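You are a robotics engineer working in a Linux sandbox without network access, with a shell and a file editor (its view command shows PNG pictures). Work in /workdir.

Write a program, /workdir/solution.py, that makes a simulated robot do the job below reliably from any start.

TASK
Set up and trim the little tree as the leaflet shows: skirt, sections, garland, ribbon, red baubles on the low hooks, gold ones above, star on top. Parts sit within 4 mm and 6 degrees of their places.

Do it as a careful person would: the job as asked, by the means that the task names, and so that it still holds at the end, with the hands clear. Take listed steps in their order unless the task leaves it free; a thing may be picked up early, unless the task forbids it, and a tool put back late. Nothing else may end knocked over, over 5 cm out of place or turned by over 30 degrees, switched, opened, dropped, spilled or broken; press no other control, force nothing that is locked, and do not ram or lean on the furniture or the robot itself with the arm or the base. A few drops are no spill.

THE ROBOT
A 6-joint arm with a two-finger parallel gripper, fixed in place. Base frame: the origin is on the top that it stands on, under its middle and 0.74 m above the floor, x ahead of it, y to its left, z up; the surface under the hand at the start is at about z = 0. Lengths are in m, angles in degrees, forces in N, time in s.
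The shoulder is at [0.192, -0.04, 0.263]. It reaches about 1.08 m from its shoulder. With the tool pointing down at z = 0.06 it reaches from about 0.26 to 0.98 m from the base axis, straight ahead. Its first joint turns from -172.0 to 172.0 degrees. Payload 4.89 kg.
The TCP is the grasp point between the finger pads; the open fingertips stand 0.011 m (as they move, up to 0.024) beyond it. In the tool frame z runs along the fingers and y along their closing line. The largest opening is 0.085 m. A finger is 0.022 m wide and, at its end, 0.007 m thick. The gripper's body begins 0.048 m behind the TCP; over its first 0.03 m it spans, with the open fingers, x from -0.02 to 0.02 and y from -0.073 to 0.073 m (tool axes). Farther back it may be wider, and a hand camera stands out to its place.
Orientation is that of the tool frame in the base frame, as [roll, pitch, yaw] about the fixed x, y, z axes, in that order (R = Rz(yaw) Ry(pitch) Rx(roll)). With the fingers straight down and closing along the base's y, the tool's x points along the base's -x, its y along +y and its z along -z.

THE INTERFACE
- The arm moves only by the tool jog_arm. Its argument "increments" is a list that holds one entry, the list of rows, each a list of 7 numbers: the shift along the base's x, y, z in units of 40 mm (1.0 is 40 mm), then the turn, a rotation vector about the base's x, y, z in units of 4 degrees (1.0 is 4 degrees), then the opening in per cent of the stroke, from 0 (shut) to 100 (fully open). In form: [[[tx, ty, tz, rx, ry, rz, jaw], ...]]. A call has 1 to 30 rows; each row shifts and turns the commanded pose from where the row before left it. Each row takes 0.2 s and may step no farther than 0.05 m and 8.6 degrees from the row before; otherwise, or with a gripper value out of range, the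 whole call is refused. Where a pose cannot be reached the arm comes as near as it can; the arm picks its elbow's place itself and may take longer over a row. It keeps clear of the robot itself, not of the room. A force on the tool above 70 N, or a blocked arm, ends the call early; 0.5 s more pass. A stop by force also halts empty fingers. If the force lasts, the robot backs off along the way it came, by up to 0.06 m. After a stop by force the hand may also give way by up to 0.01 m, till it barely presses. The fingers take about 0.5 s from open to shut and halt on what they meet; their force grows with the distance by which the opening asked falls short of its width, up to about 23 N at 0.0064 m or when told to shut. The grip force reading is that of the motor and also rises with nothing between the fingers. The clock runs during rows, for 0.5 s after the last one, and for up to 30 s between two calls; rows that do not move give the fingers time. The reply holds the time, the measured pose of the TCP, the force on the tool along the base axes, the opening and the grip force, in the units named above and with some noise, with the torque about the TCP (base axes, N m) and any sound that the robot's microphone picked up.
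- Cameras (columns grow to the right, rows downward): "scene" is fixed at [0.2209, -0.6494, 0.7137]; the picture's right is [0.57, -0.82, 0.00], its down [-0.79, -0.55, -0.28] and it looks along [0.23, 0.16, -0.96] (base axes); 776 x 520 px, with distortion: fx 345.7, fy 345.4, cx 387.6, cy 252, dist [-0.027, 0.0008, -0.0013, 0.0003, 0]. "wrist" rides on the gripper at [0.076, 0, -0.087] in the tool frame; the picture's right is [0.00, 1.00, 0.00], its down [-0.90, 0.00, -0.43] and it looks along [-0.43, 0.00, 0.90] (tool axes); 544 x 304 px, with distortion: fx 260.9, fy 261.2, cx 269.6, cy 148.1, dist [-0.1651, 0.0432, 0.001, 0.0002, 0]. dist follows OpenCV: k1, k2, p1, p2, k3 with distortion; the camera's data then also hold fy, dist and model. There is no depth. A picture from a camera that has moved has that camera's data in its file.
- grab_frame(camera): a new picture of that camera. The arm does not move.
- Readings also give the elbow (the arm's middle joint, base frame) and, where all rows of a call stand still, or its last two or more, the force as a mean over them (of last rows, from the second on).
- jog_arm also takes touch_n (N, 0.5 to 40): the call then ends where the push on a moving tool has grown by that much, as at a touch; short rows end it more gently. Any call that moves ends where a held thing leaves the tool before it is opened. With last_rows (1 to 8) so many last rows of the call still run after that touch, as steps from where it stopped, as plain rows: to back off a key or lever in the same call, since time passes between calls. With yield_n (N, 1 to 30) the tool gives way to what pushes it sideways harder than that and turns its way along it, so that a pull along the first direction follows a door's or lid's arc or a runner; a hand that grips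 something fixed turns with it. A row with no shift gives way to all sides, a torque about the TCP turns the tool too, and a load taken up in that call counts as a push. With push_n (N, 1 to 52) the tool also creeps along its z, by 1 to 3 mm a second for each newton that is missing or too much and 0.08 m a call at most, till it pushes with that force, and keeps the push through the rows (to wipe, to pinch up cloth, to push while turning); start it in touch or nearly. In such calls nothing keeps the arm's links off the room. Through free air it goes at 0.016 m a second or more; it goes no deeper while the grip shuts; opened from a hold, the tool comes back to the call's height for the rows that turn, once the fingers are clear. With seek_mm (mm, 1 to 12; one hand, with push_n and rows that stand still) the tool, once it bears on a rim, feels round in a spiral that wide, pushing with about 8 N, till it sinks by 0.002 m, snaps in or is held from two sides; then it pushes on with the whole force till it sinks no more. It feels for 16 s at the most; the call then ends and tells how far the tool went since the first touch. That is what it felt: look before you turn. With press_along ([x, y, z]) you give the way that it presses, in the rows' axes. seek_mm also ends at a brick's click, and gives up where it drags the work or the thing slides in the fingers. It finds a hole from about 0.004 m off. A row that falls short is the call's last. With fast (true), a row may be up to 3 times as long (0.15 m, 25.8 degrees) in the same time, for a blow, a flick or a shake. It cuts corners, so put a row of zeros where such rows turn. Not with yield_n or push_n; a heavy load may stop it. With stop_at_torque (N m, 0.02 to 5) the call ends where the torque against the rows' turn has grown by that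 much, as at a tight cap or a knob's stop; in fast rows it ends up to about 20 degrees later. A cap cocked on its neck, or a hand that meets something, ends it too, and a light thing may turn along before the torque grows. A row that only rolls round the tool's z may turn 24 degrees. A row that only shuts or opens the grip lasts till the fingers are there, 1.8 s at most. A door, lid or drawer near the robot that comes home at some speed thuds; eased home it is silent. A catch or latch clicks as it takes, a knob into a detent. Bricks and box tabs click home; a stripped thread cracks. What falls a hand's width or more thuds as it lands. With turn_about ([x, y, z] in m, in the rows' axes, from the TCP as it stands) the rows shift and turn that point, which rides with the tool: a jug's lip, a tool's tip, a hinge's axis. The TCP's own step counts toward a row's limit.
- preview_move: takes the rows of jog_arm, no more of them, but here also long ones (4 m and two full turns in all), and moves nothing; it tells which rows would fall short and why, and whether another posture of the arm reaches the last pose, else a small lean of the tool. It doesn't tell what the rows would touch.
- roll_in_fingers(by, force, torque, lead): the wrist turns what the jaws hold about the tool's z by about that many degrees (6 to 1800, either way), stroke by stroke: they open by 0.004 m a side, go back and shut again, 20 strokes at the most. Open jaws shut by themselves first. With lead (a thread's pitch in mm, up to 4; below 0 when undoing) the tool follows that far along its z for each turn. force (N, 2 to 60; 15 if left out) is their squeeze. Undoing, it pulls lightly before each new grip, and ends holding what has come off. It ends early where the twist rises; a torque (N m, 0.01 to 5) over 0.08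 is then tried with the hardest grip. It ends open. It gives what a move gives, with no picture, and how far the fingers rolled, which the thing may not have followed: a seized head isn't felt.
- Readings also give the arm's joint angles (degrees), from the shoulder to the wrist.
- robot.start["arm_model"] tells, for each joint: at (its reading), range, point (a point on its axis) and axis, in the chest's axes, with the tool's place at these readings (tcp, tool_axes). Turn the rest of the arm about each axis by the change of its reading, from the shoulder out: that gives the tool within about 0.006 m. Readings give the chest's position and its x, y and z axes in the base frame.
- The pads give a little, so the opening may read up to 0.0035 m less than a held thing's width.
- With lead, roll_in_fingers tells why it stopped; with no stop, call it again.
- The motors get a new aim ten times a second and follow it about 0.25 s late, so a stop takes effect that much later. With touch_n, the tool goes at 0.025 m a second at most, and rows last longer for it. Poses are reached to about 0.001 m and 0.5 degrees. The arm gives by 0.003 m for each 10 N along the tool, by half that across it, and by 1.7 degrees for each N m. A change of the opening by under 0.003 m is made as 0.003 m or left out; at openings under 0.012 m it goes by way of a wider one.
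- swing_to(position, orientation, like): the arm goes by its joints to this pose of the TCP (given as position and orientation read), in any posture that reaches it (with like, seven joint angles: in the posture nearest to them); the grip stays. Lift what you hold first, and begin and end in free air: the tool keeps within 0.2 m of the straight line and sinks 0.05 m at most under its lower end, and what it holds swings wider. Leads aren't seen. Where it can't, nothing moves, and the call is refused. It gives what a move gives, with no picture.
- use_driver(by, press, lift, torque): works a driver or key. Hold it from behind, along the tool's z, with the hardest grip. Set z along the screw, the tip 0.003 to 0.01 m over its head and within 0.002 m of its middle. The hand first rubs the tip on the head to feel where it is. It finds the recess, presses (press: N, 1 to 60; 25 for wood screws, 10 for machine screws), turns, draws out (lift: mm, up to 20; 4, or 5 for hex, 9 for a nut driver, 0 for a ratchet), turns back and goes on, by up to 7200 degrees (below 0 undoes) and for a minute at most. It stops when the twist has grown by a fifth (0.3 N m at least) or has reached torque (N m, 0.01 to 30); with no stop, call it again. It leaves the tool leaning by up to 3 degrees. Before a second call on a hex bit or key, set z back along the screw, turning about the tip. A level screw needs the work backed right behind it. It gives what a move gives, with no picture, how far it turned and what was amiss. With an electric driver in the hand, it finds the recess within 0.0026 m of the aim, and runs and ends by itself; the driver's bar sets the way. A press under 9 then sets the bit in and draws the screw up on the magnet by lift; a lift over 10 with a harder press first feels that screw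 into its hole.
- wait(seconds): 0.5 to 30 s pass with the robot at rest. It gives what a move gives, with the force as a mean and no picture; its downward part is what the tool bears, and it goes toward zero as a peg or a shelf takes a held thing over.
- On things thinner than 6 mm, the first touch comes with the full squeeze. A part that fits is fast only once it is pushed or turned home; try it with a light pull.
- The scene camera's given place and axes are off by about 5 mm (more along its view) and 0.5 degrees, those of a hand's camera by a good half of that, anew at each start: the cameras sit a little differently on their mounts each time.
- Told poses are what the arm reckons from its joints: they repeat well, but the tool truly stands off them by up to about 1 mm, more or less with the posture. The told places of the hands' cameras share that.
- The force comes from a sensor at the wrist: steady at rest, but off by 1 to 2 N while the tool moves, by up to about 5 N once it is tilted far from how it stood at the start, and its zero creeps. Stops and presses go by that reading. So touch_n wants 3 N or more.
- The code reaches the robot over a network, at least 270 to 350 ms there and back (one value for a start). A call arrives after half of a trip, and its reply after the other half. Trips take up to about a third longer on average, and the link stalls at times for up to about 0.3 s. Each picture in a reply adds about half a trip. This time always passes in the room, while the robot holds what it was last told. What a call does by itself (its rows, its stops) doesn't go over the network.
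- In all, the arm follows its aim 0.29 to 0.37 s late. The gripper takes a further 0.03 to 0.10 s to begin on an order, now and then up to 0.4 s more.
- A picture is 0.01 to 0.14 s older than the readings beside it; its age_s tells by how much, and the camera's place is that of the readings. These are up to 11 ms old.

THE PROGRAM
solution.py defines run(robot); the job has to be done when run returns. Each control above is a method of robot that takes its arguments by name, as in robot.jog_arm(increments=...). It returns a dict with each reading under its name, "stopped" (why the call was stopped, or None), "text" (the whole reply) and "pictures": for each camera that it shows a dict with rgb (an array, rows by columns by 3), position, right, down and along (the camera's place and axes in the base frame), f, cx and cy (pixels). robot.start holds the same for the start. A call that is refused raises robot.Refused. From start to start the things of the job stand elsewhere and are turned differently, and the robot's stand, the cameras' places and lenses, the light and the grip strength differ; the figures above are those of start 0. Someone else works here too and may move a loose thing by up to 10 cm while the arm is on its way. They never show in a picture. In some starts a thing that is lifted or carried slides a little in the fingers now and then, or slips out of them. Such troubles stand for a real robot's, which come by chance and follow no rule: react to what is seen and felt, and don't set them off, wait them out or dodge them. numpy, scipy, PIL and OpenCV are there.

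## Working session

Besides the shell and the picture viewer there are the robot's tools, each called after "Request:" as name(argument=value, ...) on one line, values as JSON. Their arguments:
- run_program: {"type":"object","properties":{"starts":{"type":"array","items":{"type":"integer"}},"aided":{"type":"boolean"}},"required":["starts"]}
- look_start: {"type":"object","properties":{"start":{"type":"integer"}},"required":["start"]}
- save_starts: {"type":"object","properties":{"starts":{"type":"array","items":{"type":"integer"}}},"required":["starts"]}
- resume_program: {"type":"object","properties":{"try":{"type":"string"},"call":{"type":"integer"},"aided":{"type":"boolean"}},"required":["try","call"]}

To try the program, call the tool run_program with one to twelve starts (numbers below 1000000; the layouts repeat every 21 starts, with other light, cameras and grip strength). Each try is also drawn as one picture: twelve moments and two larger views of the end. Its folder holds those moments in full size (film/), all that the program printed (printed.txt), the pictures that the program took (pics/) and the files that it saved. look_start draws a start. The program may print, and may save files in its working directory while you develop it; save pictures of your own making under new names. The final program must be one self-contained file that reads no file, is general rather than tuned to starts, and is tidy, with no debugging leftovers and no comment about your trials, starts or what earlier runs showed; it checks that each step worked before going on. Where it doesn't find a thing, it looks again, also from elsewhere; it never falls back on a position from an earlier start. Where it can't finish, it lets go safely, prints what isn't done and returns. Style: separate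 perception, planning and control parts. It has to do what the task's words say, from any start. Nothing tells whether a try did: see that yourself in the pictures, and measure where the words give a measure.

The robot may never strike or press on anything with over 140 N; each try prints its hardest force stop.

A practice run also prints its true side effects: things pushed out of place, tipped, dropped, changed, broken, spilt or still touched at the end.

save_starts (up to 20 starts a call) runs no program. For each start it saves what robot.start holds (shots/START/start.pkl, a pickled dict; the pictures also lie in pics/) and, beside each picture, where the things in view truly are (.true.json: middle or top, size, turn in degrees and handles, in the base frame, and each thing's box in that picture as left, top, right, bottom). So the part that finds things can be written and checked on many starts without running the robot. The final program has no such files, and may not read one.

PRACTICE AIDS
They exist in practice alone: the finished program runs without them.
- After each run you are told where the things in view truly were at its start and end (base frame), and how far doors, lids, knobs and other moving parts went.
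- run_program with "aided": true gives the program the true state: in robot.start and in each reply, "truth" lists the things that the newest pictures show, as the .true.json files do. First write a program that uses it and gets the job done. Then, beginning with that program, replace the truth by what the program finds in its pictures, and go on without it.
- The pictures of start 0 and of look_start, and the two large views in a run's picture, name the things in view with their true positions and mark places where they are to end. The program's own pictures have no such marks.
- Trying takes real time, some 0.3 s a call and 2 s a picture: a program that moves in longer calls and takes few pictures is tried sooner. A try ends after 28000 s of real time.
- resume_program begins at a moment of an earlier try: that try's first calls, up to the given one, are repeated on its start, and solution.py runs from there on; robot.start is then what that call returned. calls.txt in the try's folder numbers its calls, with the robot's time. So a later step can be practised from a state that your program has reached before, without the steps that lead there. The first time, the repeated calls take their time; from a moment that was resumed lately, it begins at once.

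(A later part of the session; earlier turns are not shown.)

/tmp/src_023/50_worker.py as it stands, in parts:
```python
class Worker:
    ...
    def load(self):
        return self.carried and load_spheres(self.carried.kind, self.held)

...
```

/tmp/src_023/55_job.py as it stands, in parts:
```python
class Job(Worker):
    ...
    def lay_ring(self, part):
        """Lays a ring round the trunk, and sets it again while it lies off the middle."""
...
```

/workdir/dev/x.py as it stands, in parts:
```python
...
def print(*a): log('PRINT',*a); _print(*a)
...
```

```bash
cd /workdir && for f in dev/x.py dev/y.py dev/mk.sh dev/sum.sh dev/tr.py dev/pl.py dev/lib.py dev/t_plan.py; do echo "#### $f"; cat $f; done; ls runs | tail -20
```

```text
#### dev/x.py

# ---- dev instrumentation ----
import pickle, sys, time, traceback
_log=open('log.txt','w')
def log(*a): _log.write(' '.join(map(str,a))+'\n'); _log.flush()
_print=print
def print(*a): log('PRINT',*a); _print(*a)
np.set_printoptions(precision=4,suppress=True,linewidth=220)
ZC={'large':0.0465,'middle':0.0435,'small':0.0495,'garland':0.005,'red':0.028,'gold':0.028,'skirt':0.022,'ribbon':0.009,'star':0.039,'stand':0.047}
class D: n=0; job=None; truth=[]; seen={}; final={}
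def _err(kind,frame):
    if kind not in ZC or not D.truth: return ''
    c=frame(ZC[kind]*UP); T=sorted([t for t in D.truth if kind in t['name'].split()],key=lambda t:np.linalg.norm(t['centre']-c))
    if not T: return 'unseen'
    t=T[0]; return 'err %.0f %.0f %.0f y%.0f tilt %.0f/%.0f'%(*(1000*(c-t['centre'])),wrap(frame.yaw-t['yaw'],KINDS[kind].period or 1e-9),frame.tilt,t['tilt'])
def _picture(self):
    r=self.robot.grab_frame(camera='wrist'); d=dict(r['pictures']['wrist']); l=self.reading; j=D.job
    st=[f.name for f in traceback.extract_stack() if f.name not in ('_picture','look','look_at','<listcomp>','<genexpr>','<lambda>','wrapped')][-2:]
    D.truth=r.get('truth') or []
    d.update(truth=D.truth,tcp=l['position'],ori=l['orientation'],gap=l['finger_gap'],held=(j.held.p,j.held.R) if j.carried else None,carried=j.carried and j.carried.name,
        mount=(j.camera.mount.p,j.camera.mount.R),white=j.camera.white,tray=j.scene.tray and (j.scene.tray.p,j.scene.tray.R),
        parts={n:(p.kind,p.frame and p.frame.p,p.frame and p.frame.R,p.fitted) for n,p in j.scene.parts.items()})
    D.n+=1; tag=f'p{D.n:03d}_{D.cur}_'+'_'.join(st); pickle.dump(d,open(tag+'.pkl','wb')); log('  #',tag,'t',l['t'],'hand',np.round(self.pose.p,3),np.round(hand_angles(self.pose)))
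    for t in D.truth:
        if 'bauble' in t['name']: continue
        o=D.seen.get(t['name']); c=np.array([*t['centre'],t['yaw']]); D.seen[t['name']]=c
        if o is not None and (np.linalg.norm((o-c)[:3])>0.0025 or abs(wrap((o-c)[3]))>2.5) and D.cur not in t['name']: log('   !! MOVED',tag,t['name'],np.round((c-o)*[1e3,1e3,1e3,1]),t.get('tilt'))
    for t in D.truth:
        if 'bauble' in t['name'] and t['centre'][2]>0.045 and D.cur=='final': D.final[(t['name'],round(t['centre'][0],2),round(t['centre'][1],2))]=t['tilt']
    return r['pictures']['wrist']
Arm.picture=_picture; D.cur='survey'
def _wrap(owner,name,after=None,before=None):
    f=owner[name] if isinstance(owner,dict) else getattr(owner,name)
    def wrapped(*a,**k):
        if before: before(*a,**k)
        r=f(*a,**k)
        if after: after(r,*a,**k)
        return r
    if isinstance(owner,dict): owner[name]=wrapped
    else: setattr(owner,name,wrapped)
G=globals()
def _conv(r,fix,kind):
    if fix is None: log('     fix',kind,'None'); return
    key=(id(fix),fix.hits)
    if D.__dict__.get('last')==key: return
    D.last=key; inhand=D.job.carried is not None and D.job.carried.kind==kind
    f=D.job.arm.pose@fix.frame if inhand else fix.frame
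    ch=''
    if inhand: d=D.job.held.inverse()@fix.frame; ch='change %s %s'%(np.round(1000*d.p,1),np.round(Rotation.from_matrix(d.R).as_rotvec(degrees=True),1))
    log('     fix',kind,'OK' if r else '!!NO','%.2f/%.0f'%(fix.share,fix.sought),np.round(f.p,4),'yaw %.1f tilt %.1f'%(f.yaw,f.tilt),_err(kind,f),ch)
_wrap(G,'convincing',_conv)
_wrap(G,'calibrate',lambda r,v,p:log('mount',v[0].camera.mount.p,Rotation.from_matrix(v[0].camera.mount.R).as_rotvec(degrees=True)))
_wrap(G,'find_leaflet',lambda r,v:log('leaflet',r and (r.p,r.yaw)))
_wrap(G,'measure_hanging',lambda r,v,k,h:log('     hung %.2f'%r.share,np.round(1000*(h.inverse()@r.frame)([0,0,0.014])-[0,0,14],1),'lat %.1f'%np.degrees((h.inverse()@r.frame).R[0,2]),_err(k,r.frame)))
def _cur(name): D.cur=name.split()[0]; log('==',name,'t',D.job.arm.reading['t'],'cpu %.0f'%time.process_time())
_wrap(Job,'lay_ring',before=lambda s,p,*a:_cur(p.name)); _wrap(Job,'inspect',before=lambda s:_cur('final')); _wrap(Job,'stack',before=lambda s,p,*a:_cur(p.name)); _wrap(Job,'hang',before=lambda s,k,*a:_cur(k if isinstance(k,str) else k.name))
_wrap(Worker,'choose_grip',lambda r,s,p,*a:log('   grip',p.name,np.round(hand_angles(r[0].hand)),'world',np.round(hand_angles(p.frame@r[0].hand))))
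def _jog(r,s,poses,**o):
    l=s.reading
    if not r or o: log('     jog',o,'t',l['t'],l['position'],'left',np.round(1000*(poses[-1].p-s.pose.p),1),'F',l['wrist_force'],'gap',l['finger_gap'],str(l['stopped'])[:70])
_wrap(Arm,'jog',_jog)
_wrap(Arm,'can_follow',lambda r,s,p,*a: r or log('     !! preview refused',np.round(p[-1].p,3)))
_wrap(Job,'__init__',lambda r,s,robot:setattr(D,'job',s))
_run=run
def run(robot):
    try: _run(robot)
    except Exception: log(traceback.format_exc()); raise
    finally: log('FINAL bauble tilts',list(D.final.values())); log('END t',D.job.arm.reading['t'],'cpu %.0f'%time.process_time())
#### dev/y.py

# extra views after a slip
_withdraw=Worker.withdraw
def _wd(s):
    _withdraw(s)
    p=D.__dict__.get('lost')
    if p is not None:
        D.lost=None; cur=D.cur; D.cur='drop'+p.kind; s.arm.grip(STROKE)
        for yaw,lean in ((0,-20),(90,10),(-90,10),(180,10)):
            try: s.look_at(p.frame.p+0.03*UP,0.36,yaw,lean)
            except Failure: pass
        log('PRINT truth',[(t['name'],t['centre'],t['yaw'],t.get('tilt')) for t in D.truth if p.kind in t['name'].split() and (p.kind not in BAUBLES or t.get('tilt',0)>12)],'guess',p.frame.p)
        D.cur=cur
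Worker.withdraw=_wd
def _ch(s):
    if s.carried and s.arm.gap<0.002: D.lost=s.carried; log('PRINT slip at',s.arm.pose.p,'from',s.origin.frame.p)
_wrap(Worker,'check_hold',before=_ch)
#### dev/mk.sh
#!/bin/bash
cd /workdir; cat src/*.py "$@" > solution.py; python3 -m py_compile solution.py
#### dev/sum.sh
#!/bin/bash
# compact log summary
for d in "$@"; do echo "## $d"; grep -E "PRINT|!!|Error|line [0-9]+|END|hanging|FINAL" $d/log.txt | sed -e 's/  */ /g' | cut -c1-150; done
#### dev/tr.py
# truth history: prints changes of every thing between pictures
import pickle,glob,sys,numpy as np
for run in sys.argv[1:]:
    last={}
    for f in sorted(glob.glob(run+'/p*.pkl')):
        d=pickle.load(open(f,'rb')); out=[]
        for t in d['truth']:
            n=t['name']
            if 'bauble' in n and 'holder' not in n: continue
            if d['carried'] and d['carried'].split()[0] in n: last.pop(n,None); continue
            v=np.array([*t['centre'],t['yaw'],t.get('tilt',0)]); o=last.get(n); last[n]=v
            if o is not None and (np.abs(v-o)[:3].max()>0.0015 or abs((v[3]-o[3]+180)%360-180)>1.5): out.append('%s %s y%+.0f t%.0f'%(n.split()[0][:6],np.round(1000*(v-o)[:3]).astype(int),v[3]-o[3],v[4]))
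        if out: print(run[-8:],f.split('/')[-1][:-4],np.round(d['ori']),'; '.join(out))
#### dev/pl.py
exec(open('/workdir/dev/lib.py').read())
import sys,time
sys.path.insert(0,'/workdir/dev')
import sheet as _sh
RUNS=['011_start1','013_start0','013_start4','013_start13','013_start14']
def files(run,pat): return sorted(glob.glob(f'/workdir/runs/{run}/p*{pat}*.pkl'))
def mkview(f,cam):
    d=pickle.load(open(f,'rb'))
    hand=Frame(np.array(d['tcp']),Rotation.from_euler('xyz',d['ori'],degrees=True).as_matrix())
    v=View(d,hand,d['gap'],cam); v.name=f.split('/')[-1][:-4]; v.gap=d['gap']
    v.parts={n:Part(n,k,None if p is None else Frame(p,R),fitted=ft) for n,(k,p,R,ft) in d.get('parts',{}).items()}
    v.held=None if d.get('held') is None else Frame(*d['held'])
    v.truth=d.get('truth') or []
    return v
def draw(v,items,scale=2,mask=False,gamma=0.8):
    im=(255*(v.data['rgb'][:,:,::-1]/255.)**gamma).astype(np.uint8)
    if mask: im[np.isnan(v.cues[0])]=im[np.isnan(v.cues[0])]//2+np.array([100,0,100],np.uint8)
    im=cv2.resize(im,None,fx=scale,fy=scale,interpolation=cv2.INTER_CUBIC)
    for o,f in items:
        g=v.eye.inverse()@f; _,px,_=v.contour(o,g.p,g.R)
        for u in px:
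            if np.all(np.abs(u)<2000): cv2.circle(im,tuple(int(round(c*16)) for c in (u+0.5)*scale-0.5),14,(255,255,0),-1,cv2.LINE_AA,4)
    cv2.putText(im,v.name,(4,14),0,0.5,(255,0,255),1)
    return im
def show(ims,cols=3,out='/workdir/view/a.png'): _sh.sheet(ims,out,cols,1.0)
MOUNTS=pickle.load(open('/workdir/dev/mounts.pkl','rb'))
_cams={}
def camera(run):
    if run not in _cams:
        c=_cams[run]=Camera(nudge(MOUNTS[run][0])); mkview(files(run,'002')[0],c)
    return _cams[run]
def views(run,*pats): return [mkview(f,camera(run)) for p in pats for f in files(run,p)]
def rectify(v,frame,ex,ey,o,xr,yr,res=0.0004,gamma=0.7,grid=0.02,zf=None):
    xs=np.arange(xr[0],xr[1],res); ys=np.arange(yr[1],yr[0],-res)
    X=np.asarray(o)+xs[None,:,None]*np.asarray(ex)+ys[:,None,None]*np.asarray(ey)
    if zf: X[...,2]=zf(np.hypot(X[...,0],X[...,1]))
    uv=v.pixels((v.eye.inverse()@frame)(X)).astype(np.float32)
    im=cv2.remap(v.data['rgb'][:,:,::-1].copy(),uv[...,0],uv[...,1],cv2.INTER_CUBIC)
    im=(255*(im/255.)**gamma).astype(np.uint8); ov=im.copy()
    for x in np.arange(np.ceil(xr[0]/grid)*grid,xr[1],grid):
        c=int(round((x-xr[0])/res)); cv2.line(ov,(c,0),(c,im.shape[0]),(255,255,0),1)
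        for i in (im,ov): cv2.putText(i,f'{x*1000:.0f}',(c+2,12),0,0.35,(255,0,0),1)
    for y in np.arange(np.ceil(yr[0]/grid)*grid,yr[1],grid):
        r=int(round((yr[1]-y)/res)); cv2.line(ov,(0,r),(im.shape[1],r),(255,255,0),1)
        for i in (im,ov): cv2.putText(i,f'{y*1000:.0f}',(2,r-2),0,0.35,(0,0,255),1)
    return cv2.addWeighted(im,0.75,ov,0.25,0)
def load(f):
    d=pickle.load(open(f,'rb')); v=mkview(f,Camera(Frame(*d['mount']),d['white'])); v.carried=d['carried']; v.tray=d['tray'] and Frame(*d['tray']); v.run=f.split('/')[-2]; return v
def loads(runs,pat): return [load(f) for f in sorted(glob.glob(f'/workdir/runs/{runs}/p*{pat}.pkl'))]
ZC={'large':0.0465,'middle':0.0435,'small':0.0495,'garland':0.005,'red':0.028,'gold':0.028,'skirt':0.022,'ribbon':0.009,'star':0.039,'stand':0.047}
def true_of(v,kind,near=None):
    T=[t for t in v.truth if kind in t['name'].split()]
    if near is not None: T.sort(key=lambda t:np.linalg.norm(t['centre']-near))
    if not T: return None,None
    return upright(np.array(T[0]['centre'])-ZC[kind]*UP,T[0]['yaw']),T[0]
#### dev/lib.py
import glob
_src=''.join(open(f).read() for f in sorted(glob.glob('/workdir/src/*.py')))
exec(compile(_src,'/workdir/dev/_all.py','exec'))
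open('/workdir/dev/_all.py','w').write(_src)
np.set_printoptions(precision=4,suppress=True,linewidth=200)
import json,pickle
from scipy import optimize
def truth_parts(T):
    P={}; n={'red':0,'gold':0}
    for t in T:
        nm=t['name']
        if 'holder' in nm: continue
        k=[k for k in ('stand','skirt','large','middle','small','garland','ribbon','star','red','gold') if k in nm.split()][0]
        c=np.array(t['centre']); kind=k
        z={'large':0.0465,'middle':0.0435,'small':0.0495,'garland':0.005}.get(k,t['size'][2]/2)
        if k in n: n[k]+=1; k=k+' '+str(n[k])
        P[k]=Part(k,kind,upright(c-z*UP,t['yaw']))
    return P
def layout(i):
    T=json.load(open(f'/workdir/shots/{i}/pics/000_scene.true.json'))['things']
    P=truth_parts(T); s=P['star'].frame
    tray=upright(s.p-s.R@TRAY_STAR,s.yaw)
    P={k:v for k,v in P.items() if v.kind not in BAUBLES}
    for kind in BAUBLES:
        for j,seat in enumerate(TRAY_SEATS[kind]):
            nm=f'{kind} {j+1}'; P[nm]=Part(nm,kind,tray@upright(seat))
    return P,tray
#### dev/t_plan.py
exec(open('/workdir/dev/lib.py').read())
import time,sys
for i in map(int,sys.argv[1:]):
    t=time.time(); P,tray=layout(i); leaf=upright([0.11,-0.76,0])
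    C={y:trimming_cost(upright(P['stand'].frame.p*[1,1,0],y),P.values(),tray,leaf) for y in np.arange(0,90,10.)}
    yaw=min(C,key=C.get); tree=upright(P['stand'].frame.p*[1,1,0],yaw)
    out=[f'{i} yaw {yaw} {np.round(list(C.values())).astype(int)}']
    free={'red':[0,1,2,3],'gold':[0,1,2,3]}
    for nm in ['skirt','large','garland','middle','ribbon','small']+['red']*4+['gold']*4+['star']:
        if nm in BAUBLES:
            B=[p for p in P.values() if p.kind==nm and not p.fitted]
            _,p,k=plan_hanging(B,P[TIER[nm]],free[nm],Obstacles([q for q in P.values() if q not in B],tray,leaf))[0]
            free[nm].remove(k); E=hanging_entries(P[TIER[nm]],k); tag=f'{p.name[0]}{p.name[-1]}'
        else: p=P[nm]; E=stacking_entries(p.kind,tree); tag=nm[:3]
        ob=Obstacles([q for q in P.values() if q is not p],tray,leaf)
        r=rank_grips(p,E,ob)
        if r:
            g=r[0]; h=p.frame@g.hand; a=taking_rooms(p,[g],ob)[0,0]; b=rooms([placing_poses(e,g.held) for e in E],g.release,ob).max()
            ang=hand_angles(g.hand if p.kind in BAUBLES+('star',) else h)
            if p.kind in ('star','ribbon') or min(a,b)<0.0025: out.append(f'{tag} {ang[0]:.0f}/{ang[1]:.0f}/{ang[2]:.0f} {a*1000:.0f},{b*1000:.0f}')
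        else: out.append(tag+' NONE')
        p.frame=E[0][-1] if p.kind in BAUBLES else tree@upright(p.shape.seat*UP); p.fitted=True
    print('|'.join(out).replace('/-0 ',' ').replace('/0 ',' '),flush=True)
018_start14
019_start0
019_start13
019_start14
019_start9
020_start9
021_start9
022_start14
023_start22
023_start23
023_start24
023_start25
023_start26
023_start27
023_start28
023_start29
023_start31
023_start32
023_start33
023_start36
```

View /workdir/start0/pics/000_scene.png

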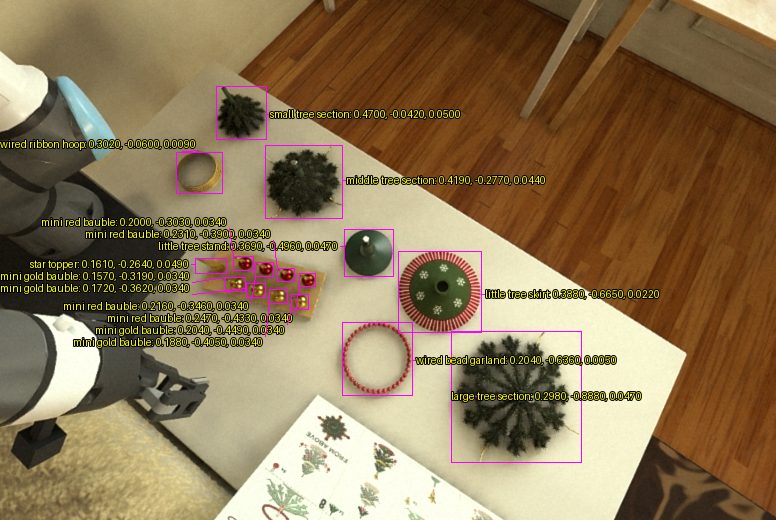

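```bash
cd /workdir && ls runs/023_start22 | head -30; ls runs/023_start22 | wc -l; ls runs/023_start22/film; cat runs/023_start22/printed.txt | head -20; head -60 runs/023_start22/log.txt | cut -c1-200; cat dev/t_self4.py; cat dev/t_self3.py
```

```text
calls.txt
film
film.png
log.txt
p001_survey_survey_overview.pkl
p002_survey_survey_overview.pkl
p003_survey_survey_overview.pkl
p004_survey_build_survey.pkl
p005_survey_build_survey.pkl
p006_survey_build_survey.pkl
p007_survey_build_survey.pkl
p008_survey_build_survey.pkl
p009_survey_build_survey.pkl
p010_skirt_stack_locate.pkl
p011_skirt_bring_to_tree_take.pkl
p012_skirt_take_gauge.pkl
p013_skirt_bring_gauge.pkl
p014_skirt_bring_gauge.pkl
p015_skirt_stack_locate.pkl
p016_skirt_bring_to_tree_take.pkl
p017_skirt_take_gauge.pkl
p018_skirt_bring_gauge.pkl
p019_skirt_bring_gauge.pkl
p020_skirt_stack_locate.pkl
p021_skirt_bring_to_tree_take.pkl
p022_skirt_take_gauge.pkl
p023_skirt_bring_gauge.pkl
p024_skirt_bring_gauge.pkl
p025_skirt_stack_locate.pkl
p026_skirt_bring_to_tree_take.pkl
36
00_0s.png
01_35s.png
02_58s.png
03_81s.png
04_107s.png
05_136s.png
06_173s.png
07_215s.png
08_273s.png
09_322s.png
10_402s.png
11_477s.png
Trouble: the skirt does not slide home.
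Trouble: the skirt does not slide home.
Trouble: the skirt does not slide home.
Trouble: the skirt does not slide home.
Giving up: the skirt does not slide home.
  # p001_survey_survey_overview t 6.1 hand [ 0.246 -0.8    0.365] [180.  -0.  -0.]
  # p002_survey_survey_overview t 10.4 hand [ 0.311 -0.451  0.375] [180. -10.   0.]
  # p003_survey_survey_overview t 14.8 hand [ 0.311 -0.1    0.375] [180. -10.   0.]
     fix skirt OK 0.75/283 [ 0.407  -0.6691 -0.    ] yaw -0.0 tilt 0.0 err -1 -0 -0 y-0 tilt 0/0 
     fix stand OK 0.83/180 [ 0.3128 -0.498  -0.    ] yaw 0.0 tilt 0.0 err -0 0 -0 y0 tilt 0/0 
     fix large OK 0.50/84 [ 0.3022 -0.9109 -0.    ] yaw 8.8 tilt 0.0 err -2 0 -1 y-0 tilt 0/0 
     fix middle OK 0.37/126 [ 0.4291 -0.2666  0.    ] yaw 0.1 tilt 0.0 err -1 -1 -0 y0 tilt 0/0 
     fix small OK 0.41/182 [ 0.4554 -0.0557 -0.    ] yaw 5.1 tilt 0.0 err -1 -2 -1 y0 tilt 0/0 
     fix garland OK 0.85/227 [ 0.2302 -0.6589 -0.    ] yaw -0.0 tilt 0.0 err -1 0 -0 y-0 tilt 0/0 
     fix ribbon OK 0.41/200 [ 0.2939 -0.0227  0.    ] yaw -0.0 tilt 0.0 err 1 0 0 y-0 tilt 0/0 
     fix tray None
     fix tray OK 0.60/408 [ 0.2359 -0.2335  0.    ] yaw 87.9 tilt 0.0  
  # p004_survey_build_survey t 34.6 hand [ 0.236 -0.55   0.428] [ 1. 15.  0.]
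  # p005_survey_build_survey t 38.2 hand [ 0.237 -0.75   0.427] [-0. 15. -0.]
leaflet (array([ 0.0853, -0.7277,  0.    ]), -2.0)
  # p006_survey_build_survey t 42.9 hand [ 0.32  -0.497  0.149] [-0.  0. -0.]
   !! MOVED p006_survey_build_survey little tree stand [-55.  25.   0.   1.] 0
  # p007_survey_build_survey t 48.0 hand [ 0.312 -0.491  0.149] [90.  0.  0.]
  # p008_survey_build_survey t 52.8 hand [ 0.305 -0.499  0.149] [180.  -0.  -0.]
  # p009_survey_build_survey t 58.3 hand [ 0.31  -0.503  0.149] [-120.   -0.   -0.]
mount [ 0.0002  0.0005 -0.0014] [ 0.1778 -0.071  -0.2305]
     fix skirt OK 0.79/284 [ 0.4062 -0.6698  0.    ] yaw -0.0 tilt 0.0 err -2 -1 0 y-0 tilt 0/0 
     fix stand !!NO 0.39/420 [ 0.3115 -0.4986 -0.    ] yaw 0.0 tilt 0.0 err 54 -26 -0 y0 tilt 0/0 
     fix large OK 0.50/84 [ 0.3015 -0.9122 -0.    ] yaw 9.0 tilt 0.0 err -3 -1 -1 y0 tilt 0/0 
     fix middle OK 0.37/126 [ 0.428 -0.267  0.   ] yaw 0.3 tilt 0.0 err -2 -1 -0 y0 tilt 0/0 
     fix small OK 0.42/182 [ 0.4539 -0.056  -0.    ] yaw 5.1 tilt 0.0 err -2 -2 -1 y0 tilt 0/0 
     fix garland OK 0.86/228 [ 0.2289 -0.6602  0.    ] yaw -0.0 tilt 0.0 err -2 -1 0 y-0 tilt 0/0 
     fix ribbon OK 0.40/200 [ 0.2921 -0.0232  0.    ] yaw 0.0 tilt 0.0 err -1 -0 0 y0 tilt 0/0 
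     fix tray OK 0.61/408 [ 0.2343 -0.2344  0.    ] yaw 87.8 tilt 0.0  
== skirt t 58.3 cpu 22
  # p010_skirt_stack_locate t 69.6 hand [ 0.428 -0.632  0.186] [-120.  -20.    0.]
     fix skirt OK 0.74/120 [ 0.4091 -0.6689 -0.    ] yaw 0.0 tilt 0.0 err 1 0 -0 y0 tilt 0/0 
   grip skirt [-150.   15.   -0.] world [-150.   15.    0.]
  # p011_skirt_bring_to_tree_take t 74.5 hand [ 0.394 -0.678  0.098] [-150.   15.   -0.]
     fix skirt OK 0.68/115 [ 0.4091 -0.669  -0.    ] yaw 0.0 tilt 0.0 err 1 -0 -0 y0 tilt 0/0 
     jog {'touch_n': 5} t 80.5 [0.4035, -0.6722, 0.0538] left [0.4 0.2 0.4] F [-1.3, -0.2, -0.9] gap 0.0571 None
  # p012_skirt_take_gauge t 84.5 hand [ 0.404 -0.672  0.074] [-150.   15.   -0.]
     fix skirt OK 0.61/92 [ 0.4093 -0.6696  0.0213] yaw -0.7 tilt 0.5 err 0 -0 1 y-0 tilt 1/0 change [ 0.4 -0.4  1.2] [-0.5  0.3 -0.4]
  # p013_skirt_bring_gauge t 88.8 hand [ 0.306 -0.5    0.158] [-154.   15.   -0.]
     fix skirt OK 0.58/91 [ 0.3127 -0.4981  0.1059] yaw -5.3 tilt 0.6 err 1 -0 1 y0 tilt 1/0 change [ 0.4 -0.4  0.5] [ 0.3 -0.6 -0.7]
     jog {'touch_n': 12} t 99.4 [0.3082, -0.4996, 0.1141] left [ -1.3  -0.3 -67.6] F [-0.4, 0.3, 1.2] gap 0.0311 stopped in row 14: the force on the tool changed by as much as was ask
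     jog {'touch_n': 12} t 107.2 [0.3105, -0.5003, 0.1141] left [  0.4   0.4 -67.6] F [0.0, 0.3, -0.3] gap 0.0311 stopped in row 15: the force on the tool changed by as much as was ask
     jog {'touch_n': 12} t 114.7 [0.3086, -0.4976, 0.114] left [  0.3   1.2 -67.5] F [-0.7, 0.0, 0.6] gap 0.0311 stopped in row 14: the force on the tool changed by as much as was ask
     jog {'touch_n': 12} t 122.0 [0.3051, -0.4962, 0.1143] left [ -0.2  -0.2 -67.8] F [0.2, 0.3, 0.6] gap 0.0308 stopped in row 13: the force on the tool changed by as much as was ask
     jog {'touch_n': 12} t 129.1 [0.3027, -0.5, 0.1161] left [  0.2   0.1 -69.6] F [-0.2, 0.3, 0.5] gap 0.0305 stopped in row 12: the force on the tool changed by as much as was ask
     jog {'touch_n': 12} t 136.2 [0.3054, -0.5038, 0.1166] left [ -0.5   0.5 -70.1] F [-0.4, -0.5, -0.4] gap 0.0305 stopped in row 12: the force on the tool changed by as much as was ask
     jog {'touch_n': 12} t 143.4 [0.3077, -0.5044, 0.1161] left [  1.2   1.1 -69.6] F [-1.4, -1.1, -0.2] gap 0.0305 stopped in row 13: the force on the tool changed by as much as was ask
PRINT Trouble: the skirt does not slide home.
     jog {'touch_n': 10} t 149.6 [0.2993, -0.508, 0.1657] left [0.4 0.1 0.5] F [-1.1, 0.1, -1.6] gap 0.0305 None
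  # p014_skirt_bring_gauge t 153.3 hand [ 0.404 -0.671  0.082] [-149.   15.   -0.]
     fix skirt OK 0.56/91 [ 0.4017 -0.672   0.0245] yaw -12.1 tilt 14.0 err 1 -0 2 y0 tilt 14/14 change [-8.5 -3.1 -5.1] [ -6.5  12.5 -10.9]
     jog {'touch_n': 8} t 158.7 [0.3997, -0.6757, 0.0586] left [ 0.2  0.3 -4. ] F [-0.2, 0.2, 2.4] gap 0.0325 None
== skirt t 164.5 cpu 24
  # p015_skirt_stack_locate t 167.8 hand [ 0.44  -0.638  0.186] [-135.  -20.    0.]
     fix skirt OK 0.73/118 [ 0.4093 -0.6698 -0.    ] yaw 0.0 tilt 0.0 err 1 -1 -0 y0 tilt 0/0 
   grip skirt [-150.   15.   -0.] world [-150.   15.    0.]
  # p016_skirt_bring_to_tree_take t 172.6 hand [ 0.394 -0.678  0.098] [-150.   15.   -0.]
     fix skirt OK 0.66/115 [ 0.4092 -0.6694 -0.    ] yaw 0.0 tilt 0.0 err 1 -0 -0 y0 tilt 0/0 
     jog {'touch_n': 5} t 178.5 [0.4039, -0.6729, 0.0548] left [ 0.1  0.5 -0.6] F [-0.8, -0.5, -1.1] gap 0.0577 None
  # p017_skirt_take_gauge t 182.5 hand [ 0.404 -0.673  0.075] [-150.   15.    0.]
src=open('/workdir/dev/t_self3.py').read(); exec(src[:src.index('def dist')])
def dist(l,x):
    wrist,link,side,elbow=l; knee=wrist-WRIST_LINK*link
    def seg(a,b,r,n=40):
        t=np.linspace(0,1,n)[None,:,None]; P=a[:,None]*(1-t)+b[:,None]*t
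        return (np.hypot(P[...,0]-x[0],P[...,1]-x[1])-r).min(1)
    f=lambda t: (knee-0.127*side)*(1-t)+elbow*t
    return np.stack([seg(knee,knee-0.15*side,x[2]),seg(f(x[5]),f(x[5]),x[3]),seg(f(x[6]),f(x[6]),x[4])],1)
def res(x): return np.concatenate([dist(b,x).min(1),np.minimum(dist(o,x).min(1),0)])
for t in (0.7,1.0):
    r=optimize.least_squares(res,[-0.09,-0.168,0.073,0.105,0.09,0.22,t],loss='cauchy',f_scale=0.002)
    print(r.x,np.percentile(r.fun[:len(B)],[0,5,25,50,75,95,100]),np.bincount(dist(b,r.x).argmin(1)),r.fun[len(B):].min(initial=0))
exec(open('/workdir/dev/lib.py').read())
import re,collections
O=pickle.load(open('/workdir/runs/022_start14/prev.pkl','rb')); why=collections.Counter(); B=[];OK=[]
for poses,text in O:
    F=[Frame(*f) for f in poses]
    m=re.search(r'\(row (\d+): ([^;]*); short by ([\d.]+) m and ([\d.]+) degrees',text)
    if not m: why[text[:30]]+=1; OK.append(F[-1]); continue
    k=int(m[1])-1; why[(m[2],k>8)]+=1
    if k>8 and 'body' in m[2]: B.append(F[k].shifted([float(m[3]),0,0]))
print(why)
def prep(F):
    p,R=stacked(F); a,l=solve_arm(p,R); return l
b,o=prep(B),prep(OK)
def dist(l,x):
    wrist,link,side,elbow=l; knee=wrist-WRIST_LINK*link
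    def seg(a,b,r):
        t=np.linspace(0,1,40)[None,:,None]; P=a[:,None]*(1-t)+b[:,None]*t
        return (np.hypot(P[...,0]-x[0],P[...,1]-x[1])-r).min(1)
    return np.stack([seg(knee,knee-x[2]*side,x[3]),seg(knee-x[4]*side,elbow,x[5]),seg(wrist,knee-x[6]*link,x[7])],1)
def res(x): return np.concatenate([dist(b,x).min(1),np.minimum(dist(o,x).min(1),0)])
r=optimize.least_squares(res,[-0.09,-0.168,0.15,0.09,0.127,0.09,0.02,0.09],loss='soft_l1',f_scale=0.002)
print(r.x,np.percentile(r.fun[:len(B)],[0,5,50,95,100]),np.bincount(dist(b,r.x).argmin(1)),r.fun[len(B):].min(initial=0))
im=np.full((900,900,3),255,np.uint8)
def px(p): return (int(450+(p[0]+0.05)*1800),int(450-(p[1]+0.22)*1800))
for l,c in ((b,(0,0,255)),):
    wrist,link,side,elbow=l; knee=wrist-WRIST_LINK*link
    for k in range(0,len(knee),3):
        e=knee[k]-0.127*side[k]
        cv2.line(im,px(knee[k]),px(e),(0,0,255),1); cv2.line(im,px(e),px(elbow[k]),(255,0,0),1); cv2.circle(im,px(e),2,(0,0,0),-1)
cv2.circle(im,px([-0.09,-0.168]),int(0.026*1800),(0,160,0),2)
cv2.imwrite('/workdir/view/a.png',im)
im=np.full((800,1400,3),255,np.uint8)
for F,okk in ((B,0),(OK,1)):
    a,(wrist,link,side,elbow)=solve_arm(*stacked(F)); knee=wrist-WRIST_LINK*link; out=heading(a[:,0]); reach=np.sum((knee-SHOULDER)*out,1)
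    for k in range(len(F)):
        u=(int(reach[k]*2200),int(800-knee[k,2]*1100))
        if okk and a[k,0]>-103: continue
        cv2.putText(im,'%d'%(-a[k,0]-100),u,0,0.4,(0,150,0) if okk else (0,0,255),1)
for r in np.arange(0,0.65,0.1): cv2.putText(im,'%.1f'%r,(int(r*2200),790),0,0.5,0,1); cv2.putText(im,'%.1f'%r,(5,int(800-r*1100)),0,0.5,0,1)
cv2.imwrite('/workdir/view/a.png',im)
```

```bash
cd /workdir && grep -h "stopped in\|stopped" runs/023*/log.txt | grep -v "force on the tool changed" | cut -c1-250 | head; for d in runs/023_start2[4-9] runs/023_start3*; do echo $d; grep -A3 -E "p[0-9]+_(garland|ribbon)_.*lay_ring$" $d/log.txt | grep -E "fix (garland|ribbon|middle)" | cut -c1-120; done
```

```text
     jog {} t 173.4 [0.4402, -0.6583, 0.1154] left [  1.   -0.3 -30.7] F [0.2, -0.4, 0.5] gap 0.0 stopped in row 8: the held thing left the tool; the commanded pose is 
     jog {} t 101.8 [0.363, -0.5742, 0.178] left [  7.7  76.6 -18.1] F [0.6, -0.8, -1.0] gap 0.0 stopped in row 7: the held thing left the tool; the commanded pose is 
     jog {} t 282.5 [0.3448, -0.1073, 0.1497] left [ -35.1 -440.3  130.2] F [-0.3, -1.0, 2.4] gap 0.0 stopped in row 5: the held thing left the tool; the commanded pose is 
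runs/023_start24
runs/023_start25
runs/023_start26
runs/023_start27
runs/023_start28
runs/023_start29
runs/023_start31
runs/023_start32
runs/023_start33
runs/023_start36
```

```bash
cd /workdir && python3 dev/tr.py runs/023_start2[4-9] runs/023_start3* | grep -v "_final" | cut -c1-170 | head -70; grep -h "slip at" -A0 runs/*/log.txt | head -20
```

```text
_start24 p053_red_hang_look_at_hook [-180.    5.  118.] large [0 0 0] y+8 t0; small [0 0 0] y+6 t0; wired [ 1 -1  0] y+7 t0; middle [1 0 0] y+6 t0; wired [1 0 0] y+6 t1
_start26 p011_skirt_bring_to_tree_take [-180.   15.   90.] little [ 16 -52   0] y-1 t0
_start26 p039_ribbon_lay_ring_locate [-180.  -20.  -45.] middle [0 0 0] y+2 t0; wired [ 0 -1  0] y+2 t1
_start28 p085_gold_take_gauge [-180.   50.  -60.] star [-2 -1  0] y+0 t0
_start28 p092_star_bring_gauge [179. -70. 166.] small [-224  226 -186] y-92 t79; wired [ 2 -1  0] y+0 t0; wired [-6  1  0] y-2 t3
_start28 p093_star_stack_locate [-180.  -20.  165.] small [ -5  -8 -36] y-13 t119; middle [ 1 -1  0] y-8 t0; wired [0 0 0] y-7 t3
_start29 p034_ribbon_do_step_lay_ring [180. -20. 135.] middle [0 0 0] y+5 t0
_start32 p036_ribbon_take_gauge [156.  31.  77.] large [0 0 0] y-2 t0; middle [0 0 0] y-4 t0
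_start32 p048_red_take_gauge [-180.   33. -176.] star [ 1 -2  0] y+0 t0
_start32 p057_red_hang_look_at_hook [-180.    5.   -1.] bauble [ 0 -4  0] y-1 t0
_start32 p060_red_take_gauge [-180.   33.    3.] star [ 2 -4  0] y-1 t0
_start32 p061_red_bring_gauge [-176.   33.   -1.] bauble [ 0 -2  0] y+0 t0
_start32 p072_gold_take_gauge [180.  42.   3.] bauble [ 0 -2  0] y+0 t0
_start33 p063_red_take_gauge [-177.  -26.  152.] star [0 2 0] y+1 t0
PRINT slip at [ 0.4402 -0.6583  0.1154] from [ 0.4336 -0.6581 -0.    ]
--
PRINT slip at [ 0.363  -0.5742  0.178 ] from [ 0.4157 -0.6676 -0.    ]
--
PRINT slip at [ 0.3448 -0.1073  0.1497] from [ 0.2718 -0.0274 -0.    ]
```

```bash
cd /workdir && for d in runs/023_start2[4-9] runs/023_start3*; do echo $d; grep -A2 -E "p[0-9]+_(garland|ribbon)_do_step_lay_ring" $d/log.txt | grep -E "fix (garland|ribbon|middle)" | sed -e 's/  */ /g'| cut -c1-120; done | head -90; sed -n '/== ribbon/,/== small/p' runs/023_start27/log.txt | cut -c1-170 | head -40
```

```text
runs/023_start24
 fix garland OK 0.69/85 [ 0.2788 -0.5511 0.1039] yaw 135.1 tilt 0.1 err -1 -1 -0 y-0 tilt 0/0 
 fix middle OK 0.67/36 [ 0.2801 -0.551 0.1447] yaw 119.7 tilt 0.0 err 0 -1 0 y-0 tilt 0/0 
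 fix ribbon OK 0.55/97 [ 0.2783 -0.5504 0.1742] yaw 134.6 tilt 2.0 err -1 0 -1 y-0 tilt 2/1 
runs/023_start25
 fix garland OK 0.80/86 [ 0.3725 -0.4847 0.1048] yaw -85.1 tilt 0.2 err 2 -1 -0 y0 tilt 0/1 
 fix middle OK 0.89/41 [ 0.3742 -0.4847 0.1447] yaw -9.5 tilt 0.0 err 1 1 0 y-0 tilt 0/0 
 fix ribbon OK 0.48/94 [ 0.3751 -0.4831 0.1746] yaw 109.7 tilt 2.7 err 2 1 -0 y0 tilt 3/1 
runs/023_start26
 fix garland OK 0.78/84 [ 0.3328 -0.4984 0.104 ] yaw -55.3 tilt 0.2 err -0 1 0 y0 tilt 0/0 
 fix middle OK 0.92/36 [ 0.3326 -0.497 0.1447] yaw 79.9 tilt 0.0 err -0 2 0 y-0 tilt 0/0 
 fix ribbon OK 0.34/91 [ 0.3343 -0.4951 0.1746] yaw -55.1 tilt 0.9 err 3 2 -0 y-0 tilt 1/1 
runs/023_start27
 fix garland OK 0.67/86 [ 0.3748 -0.4944 0.1044] yaw -85.2 tilt 0.2 err -0 -1 -1 y-0 tilt 0/1 
 fix middle OK 0.75/36 [ 0.3754 -0.4945 0.1447] yaw -10.2 tilt 0.0 err -1 -1 0 y-0 tilt 0/0 
 fix ribbon OK 0.51/99 [ 0.3734 -0.4926 0.1743] yaw 139.7 tilt 1.6 err -2 -1 -1 y0 tilt 2/1 
runs/023_start28
 fix garland OK 0.77/89 [ 0.36 -0.4934 0.1045] yaw 34.8 tilt 0.1 err -0 -1 -1 y-0 tilt 0/0 
 fix middle OK 0.91/48 [ 0.36 -0.4937 0.1447] yaw 80.0 tilt 0.0 err -1 -1 0 y-0 tilt 0/0 
 fix ribbon OK 0.45/97 [ 0.3605 -0.4944 0.174 ] yaw 94.8 tilt 2.1 err -1 -1 -1 y0 tilt 2/1 
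runs/023_start29
 fix garland OK 0.76/87 [ 0.3034 -0.504 0.1044] yaw -4.8 tilt 0.2 err 1 1 0 y-0 tilt 0/0 
 fix middle OK 0.78/36 [ 0.3033 -0.5037 0.1447] yaw 105.3 tilt 0.0 err 0 1 0 y0 tilt 0/0 
 fix ribbon OK 0.57/98 [ 0.3009 -0.504 0.1746] yaw -65.1 tilt 1.3 err 0 1 -0 y0 tilt 1/1 
runs/023_start31
 fix garland OK 0.74/90 [ 0.2922 -0.5162 0.1038] yaw -79.9 tilt 0.0 err 1 -1 -1 y0 tilt 0/1 
 fix middle OK 0.65/41 [ 0.2929 -0.5172 0.1447] yaw 130.0 tilt 0.0 err 1 -1 0 y-0 tilt 0/0 
 fix ribbon OK 0.51/98 [ 0.2919 -0.5184 0.1745] yaw 144.5 tilt 2.5 err 0 -1 -1 y-0 tilt 2/0 
runs/023_start32
 fix garland OK 0.59/88 [ 0.3683 -0.5155 0.1044] yaw -0.3 tilt 0.1 err 1 -1 -1 y0 tilt 0/0 
 fix middle OK 0.78/36 [ 0.3667 -0.5159 0.1447] yaw 89.8 tilt 0.0 err -0 -1 0 y-0 tilt 0/0 
 fix ribbon OK 0.55/97 [ 0.3693 -0.5172 0.174 ] yaw 165.1 tilt 1.7 err -1 -0 -1 y-0 tilt 2/2 
 fix middle OK 0.37/48 [ 0.3673 -0.515 0.1447] yaw 86.1 tilt 0.0 err 0 -0 0 y0 tilt 0/0 
 fix ribbon OK 0.55/97 [ 0.3663 -0.5154 0.1744] yaw 179.8 tilt 2.1 err -1 -1 -1 y0 tilt 2/0 
runs/023_start33
 fix garland OK 0.76/85 [ 0.3132 -0.5075 0.1043] yaw 24.9 tilt 0.1 err 0 1 -1 y-0 tilt 0/0 
 fix middle OK 0.86/36 [ 0.3133 -0.5072 0.1447] yaw 69.7 tilt 0.0 err -1 1 0 y-0 tilt 0/0 
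 fix ribbon OK 0.54/96 [ 0.3127 -0.5077 0.1746] yaw -95.5 tilt 2.2 err 1 1 -0 y-0 tilt 2/1 
runs/023_start36
 fix garland OK 0.86/85 [ 0.3765 -0.4798 0.1042] yaw -80.8 tilt 0.1 err 1 0 -1 y0 tilt 0/0 
 fix middle OK 0.76/36 [ 0.3763 -0.4802 0.1447] yaw 9.3 tilt 0.0 err 1 1 0 y0 tilt 0/0 
 fix ribbon OK 0.45/97 [ 0.3774 -0.4801 0.1734] yaw 54.2 tilt 0.7 err 1 0 -2 y0 tilt 1/1 
== ribbon t 343.0 cpu 33
  # p041_ribbon_lay_ring_locate t 354.5 hand [ 0.259 -0.001  0.15 ] [-120.  -20.   -0.]
     fix ribbon OK 0.44/100 [ 0.2375 -0.0388 -0.    ] yaw 0.0 tilt 0.0 err -2 0 -0 y0 tilt 0/0 
   grip ribbon [-45.  32.  26.] world [-45.  32.  26.]
  # p042_ribbon_bring_to_tree_take t 367.5 hand [ 0.279 -0.061  0.066] [-45.  32.  27.]
     fix ribbon OK 0.47/90 [ 0.238  -0.0409  0.    ] yaw 0.0 tilt 0.0 err -1 -2 0 y0 tilt 0/0 
     jog {'touch_n': 5} t 373.7 [0.2784, -0.0341, 0.0326] left [-0.5  0.1 -0.9] F [-0.1, -0.5, -1.9] gap 0.0148 None
  # p043_ribbon_take_gauge t 377.2 hand [ 0.278 -0.034  0.052] [-45.  32.  26.]
     fix ribbon OK 0.50/60 [ 0.2407 -0.0487  0.0216] yaw 5.1 tilt 1.1 err -0 -3 1 y0 tilt 1/1 change [ 2.2 -8.2  1.4] [-0.1  1.   4.9]
  # p044_ribbon_bring_gauge t 384.1 hand [ 0.338 -0.478  0.28 ] [90. 31. 27.]
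     fix ribbon OK 0.31/57 [ 0.373  -0.4969  0.2481] yaw 137.9 tilt 0.6 err -0 -2 0 y-0 tilt 1/1 change [-0.5  3.7 -1.4] [ 0.4  0.4 -1.8]
     jog {'touch_n': 4} t 390.2 [0.3397, -0.4763, 0.212] left [-0.  -0.3 -0.4] F [-3.6, -0.6, -0.4] gap 0.0032 None
  # p045_ribbon_do_step_lay_ring t 398.2 hand [ 0.375 -0.538  0.344] [ 90. -20.   0.]
     fix middle OK 0.75/36 [ 0.3754 -0.4945  0.1447] yaw -10.2 tilt 0.0 err -1 -1 0 y-0 tilt 0/0 
     fix ribbon OK 0.51/99 [ 0.3734 -0.4926  0.1743] yaw 139.7 tilt 1.6 err -2 -1 -1 y0 tilt 2/1 
   grip ribbon [ 45.  32. -26.] world [-176.   32.  -28.]
  # p046_ribbon_bring_to_tree_take t 406.0 hand [ 0.328 -0.485  0.24 ] [-176.   32.  -28.]
     fix ribbon OK 0.32/87 [ 0.3727 -0.4938  0.1746] yaw 139.7 tilt 1.3 err -2 -2 -0 y-0 tilt 1/1 
     jog {'touch_n': 5} t 412.8 [0.346, -0.4644, 0.2101] left [ 0.5  1.1 -3.5] F [-0.1, 0.7, 0.2] gap 0.0155 stopped in row 13: the force on the tool changed by as much a
PRINT Trouble: the hand met something on its way to the ribbon.
     jog {'touch_n': 10} t 415.7 [0.3324, -0.48, 0.2505] left [0.3 0.7 2. ] F [0.8, 0.1, -1.7] gap 0.016 None
== ribbon t 415.7 cpu 36
  # p047_ribbon_lay_ring_locate t 420.9 hand [ 0.418 -0.493  0.324] [180. -20.   0.]
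     fix ribbon !!NO 0.17/29 [ 0.5028 -0.4914 -0.    ] yaw 0.0 tilt 0.0 err 128 1 -175 y0 tilt 0/1 
  # p048_ribbon_locate_search t 425.9 hand [ 0.418 -0.493  0.516] [180. -20.   0.]
     fix ribbon None
     fix ribbon None
  # p049_ribbon_search_overview t 430.5 hand [ 0.246 -0.801  0.366] [180.  -0.   0.]
  # p050_ribbon_search_overview t 435.1 hand [ 0.311 -0.45   0.375] [-180.  -10.   -0.]
  # p051_ribbon_search_overview t 439.7 hand [ 0.311 -0.1    0.375] [-180.  -10.   -0.]
     fix ribbon !!NO 0.11/119 [ 0.0993 -0.4072  0.    ] yaw -0.0 tilt 0.0 err -276 85 -175 y-0 tilt 0/1 
  # p052_ribbon_search_overview t 446.3 hand [ 0.33  -0.716  0.366] [90. -0. -0.]
  # p053_ribbon_search_overview t 450.4 hand [ 0.33  -0.431  0.375] [ 90. -10.   0.]
  # p054_ribbon_search_overview t 455.0 hand [ 0.33  -0.08   0.375] [ 90. -10.   0.]
     fix ribbon None
     fix ribbon None
PRINT Trouble: the ribbon is not to be found.
     jog {'touch_n': 10} t 458.9 [0.3306, -0.0878, 0.4143] left [-0.2  0.5 -0.1] F [0.6, 0.2, -1.7] gap 0.016 None
== ribbon t 458.9 cpu 38
  # p055_ribbon_lay_ring_locate t 463.4 hand [ 0.372 -0.538  0.323] [ 90. -20.  -0.]
```

```bash
cd /workdir && cat > dev/t1.py <<'E'
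import pickle,glob,numpy as np
for run in sorted(glob.glob('runs/0[12][0-9]_start*')):
    out=[]
    for f in sorted(glob.glob(run+'/p*ribbon*lay_ring.pkl'))+sorted(glob.glob(run+'/p*final*.pkl'))[:1]:
        T={t['name']:t for t in pickle.load(open(f,'rb'))['truth']}
        if 'middle tree section' not in T or 'wired ribbon hoop' not in T: continue
        m=T['middle tree section']; 
        s=''
        for n in ('wired ribbon hoop','wired bead garland','large tree section','little tree stand'):
            if n in T: s+=' %s %s t%s'%(n.split()[1][:3],np.round(1000*(np.array(T[n]['centre'])-m['centre'])[:2]).astype(int),T[n].get('tilt'))
        if 'large tree section' in T: s+=' dyaw %.0f'%((m['yaw']-T['large tree section']['yaw']+45)%90-45)
        out.append(s)
    if out: print(run[5:],' |'.join(out))
E
python3 dev/t1.py; cat shots/0/pics/000_scene.true.json | head -c 1500
```

```text
019_start13  rib [2 2] t2 bea [-1  0] t1 tre [0 0] t0 tre [0 0] t0 dyaw 1 | rib [2 2] t2 bea [-2  0] t1 tre [0 0] t0 tre [0 0] t0 dyaw 1
019_start14  rib [1 0] t1 bea [-1  0] t0 tre [0 0] t0 tre [0 0] t0 dyaw 3
019_start9  rib [-1 -1] t1 bea [-1  0] t0 tre [0 0] t0 tre [-1  0] t0 dyaw -1
023_start24  rib [-1 -1] t1 bea [0 0] t0 tre [0 0] t0 tre [0 0] t0 dyaw 0 | rib [-1 -1] t1 bea [ 0 -1] t0 tre [-1  0] t0 tre [-1  0] t0 dyaw -2
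023_start25  rib [0 2] t1 bea [-2  2] t1 tre [0 1] t0 tre [0 1] t0 dyaw 1 | rib [0 2] t1 bea [-2  2] t1 tre [0 1] t0 tre [0 1] t0 dyaw 1
023_start26  rib [-2  2] t1 bea [0 0] t0 tre [0 1] t0 tre [0 0] t0 dyaw 0
023_start27  rib [-1  2] t1 bea [-1  1] t1 tre [0 1] t0 tre [0 1] t0 dyaw 0
023_start28  rib [1 0] t1 bea [-1  1] t0 tre [0 0] t0 tre [0 0] t0 dyaw 0
023_start29  rib [-2  0] t1 bea [-1  0] t0 tre [-1  0] t0 tre [0 0] t0 dyaw 5 | rib [-2  0] t1 bea [-1  0] t0 tre [-1  0] t0 tre [0 0] t0 dyaw 4
023_start31  rib [ 0 -1] t0 bea [-1  1] t1 tre [0 0] t0 tre [0 0] t0 dyaw 0 | rib [ 0 -1] t0 bea [-1  1] t1 tre [0 0] t0 tre [0 0] t0 dyaw 0
023_start32  rib [ 3 -2] t2 bea [0 0] t0 tre [0 0] t0 tre [0 0] t0 dyaw 0 | rib [0 0] t0 bea [0 0] t0 tre [0 0] t0 tre [0 0] t0 dyaw -2 | rib [0 0] t0 bea [0 0] t0 tre [0 0] t0 tre [0 0] t0 dyaw -2
023_start33  rib [-2  0] t1 bea [-1 -1] t0 tre [ 0 -1] t0 tre [-1 -1] t0 dyaw 1 | rib [-1  0] t1 bea [ 0 -1] t0 tre [ 0 -1] t0 tre [ 0 -1] t0 dyaw 1
023_start36  rib [1 1] t1 bea [0 1] t0 tre [0 1] t0 tre [0 1] t0 dyaw 0 | rib [1 1] t1 bea [0 1] t0 tre [0 1] t0 tre [0 1] t0 dyaw 0
{"time_s": 0.0, "things": [{"name": "little tree stand", "centre": [0.369, -0.496, 0.047], "size": [0.104, 0.104, 0.094], "yaw": 82.0, "tilt": 0, "foot_top_z": [0.0, 0.094], "box": [344, 229, 393, 276]}, {"name": "mini red bauble", "centre": [0.247, -0.433, 0.034], "size": [0.028, 0.028, 0.056], "yaw": 110.0, "tilt": 0, "foot_top_z": [0.006, 0.062], "box": [299, 273, 315, 286]}, {"name": "mini red bauble", "centre": [0.231, -0.39, 0.034], "size": [0.028, 0.028, 0.056], "yaw": 110.0, "tilt": 0, "foot_top_z": [0.006, 0.062], "box": [277, 268, 294, 281]}, {"name": "large tree section", "centre": [0.298, -0.888, 0.047], "size": [0.272, 0.272, 0.103], "yaw": 93.0, "tilt":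 0, "foot_top_z": [-0.005, 0.098], "box": [451, 331, 581, 462]}, {"name": "mini red bauble", "centre": [0.216, -0.346, 0.034], "size": [0.028, 0.028, 0.056], "yaw": 110.0, "tilt": 0, "foot_top_z": [0.006, 0.062], "box": [255, 262, 273, 276]}, {"name": "mini red bauble", "centre": [0.2, -0.303, 0.034], "size": [0.028, 0.028, 0.056], "yaw": 110.0, "tilt": 0, "foot_top_z": [0.006, 0.062], "box": [233, 256, 253, 270]}, {"name": "small tree section", "centre": [0.47, -0.042, 0.05], "size": [0.127, 0.128, 0.109], "yaw": 102.0, "tilt": 0, "foot_top_z": [-0.005, 0.104], "box": [216, 86, 266, 139]}, {"name": "mini gold bauble", "centre": [0.204, -0.449, 0.034], "size": [0.028, 0.028, 0.056], "yaw": 110.0, "tilt": 0, "foot_top_z": [0.006, 0.062], "box": [291, 294, 308, 309]}, {"name": "mini gold bauble", "centre": [0.188, -
```

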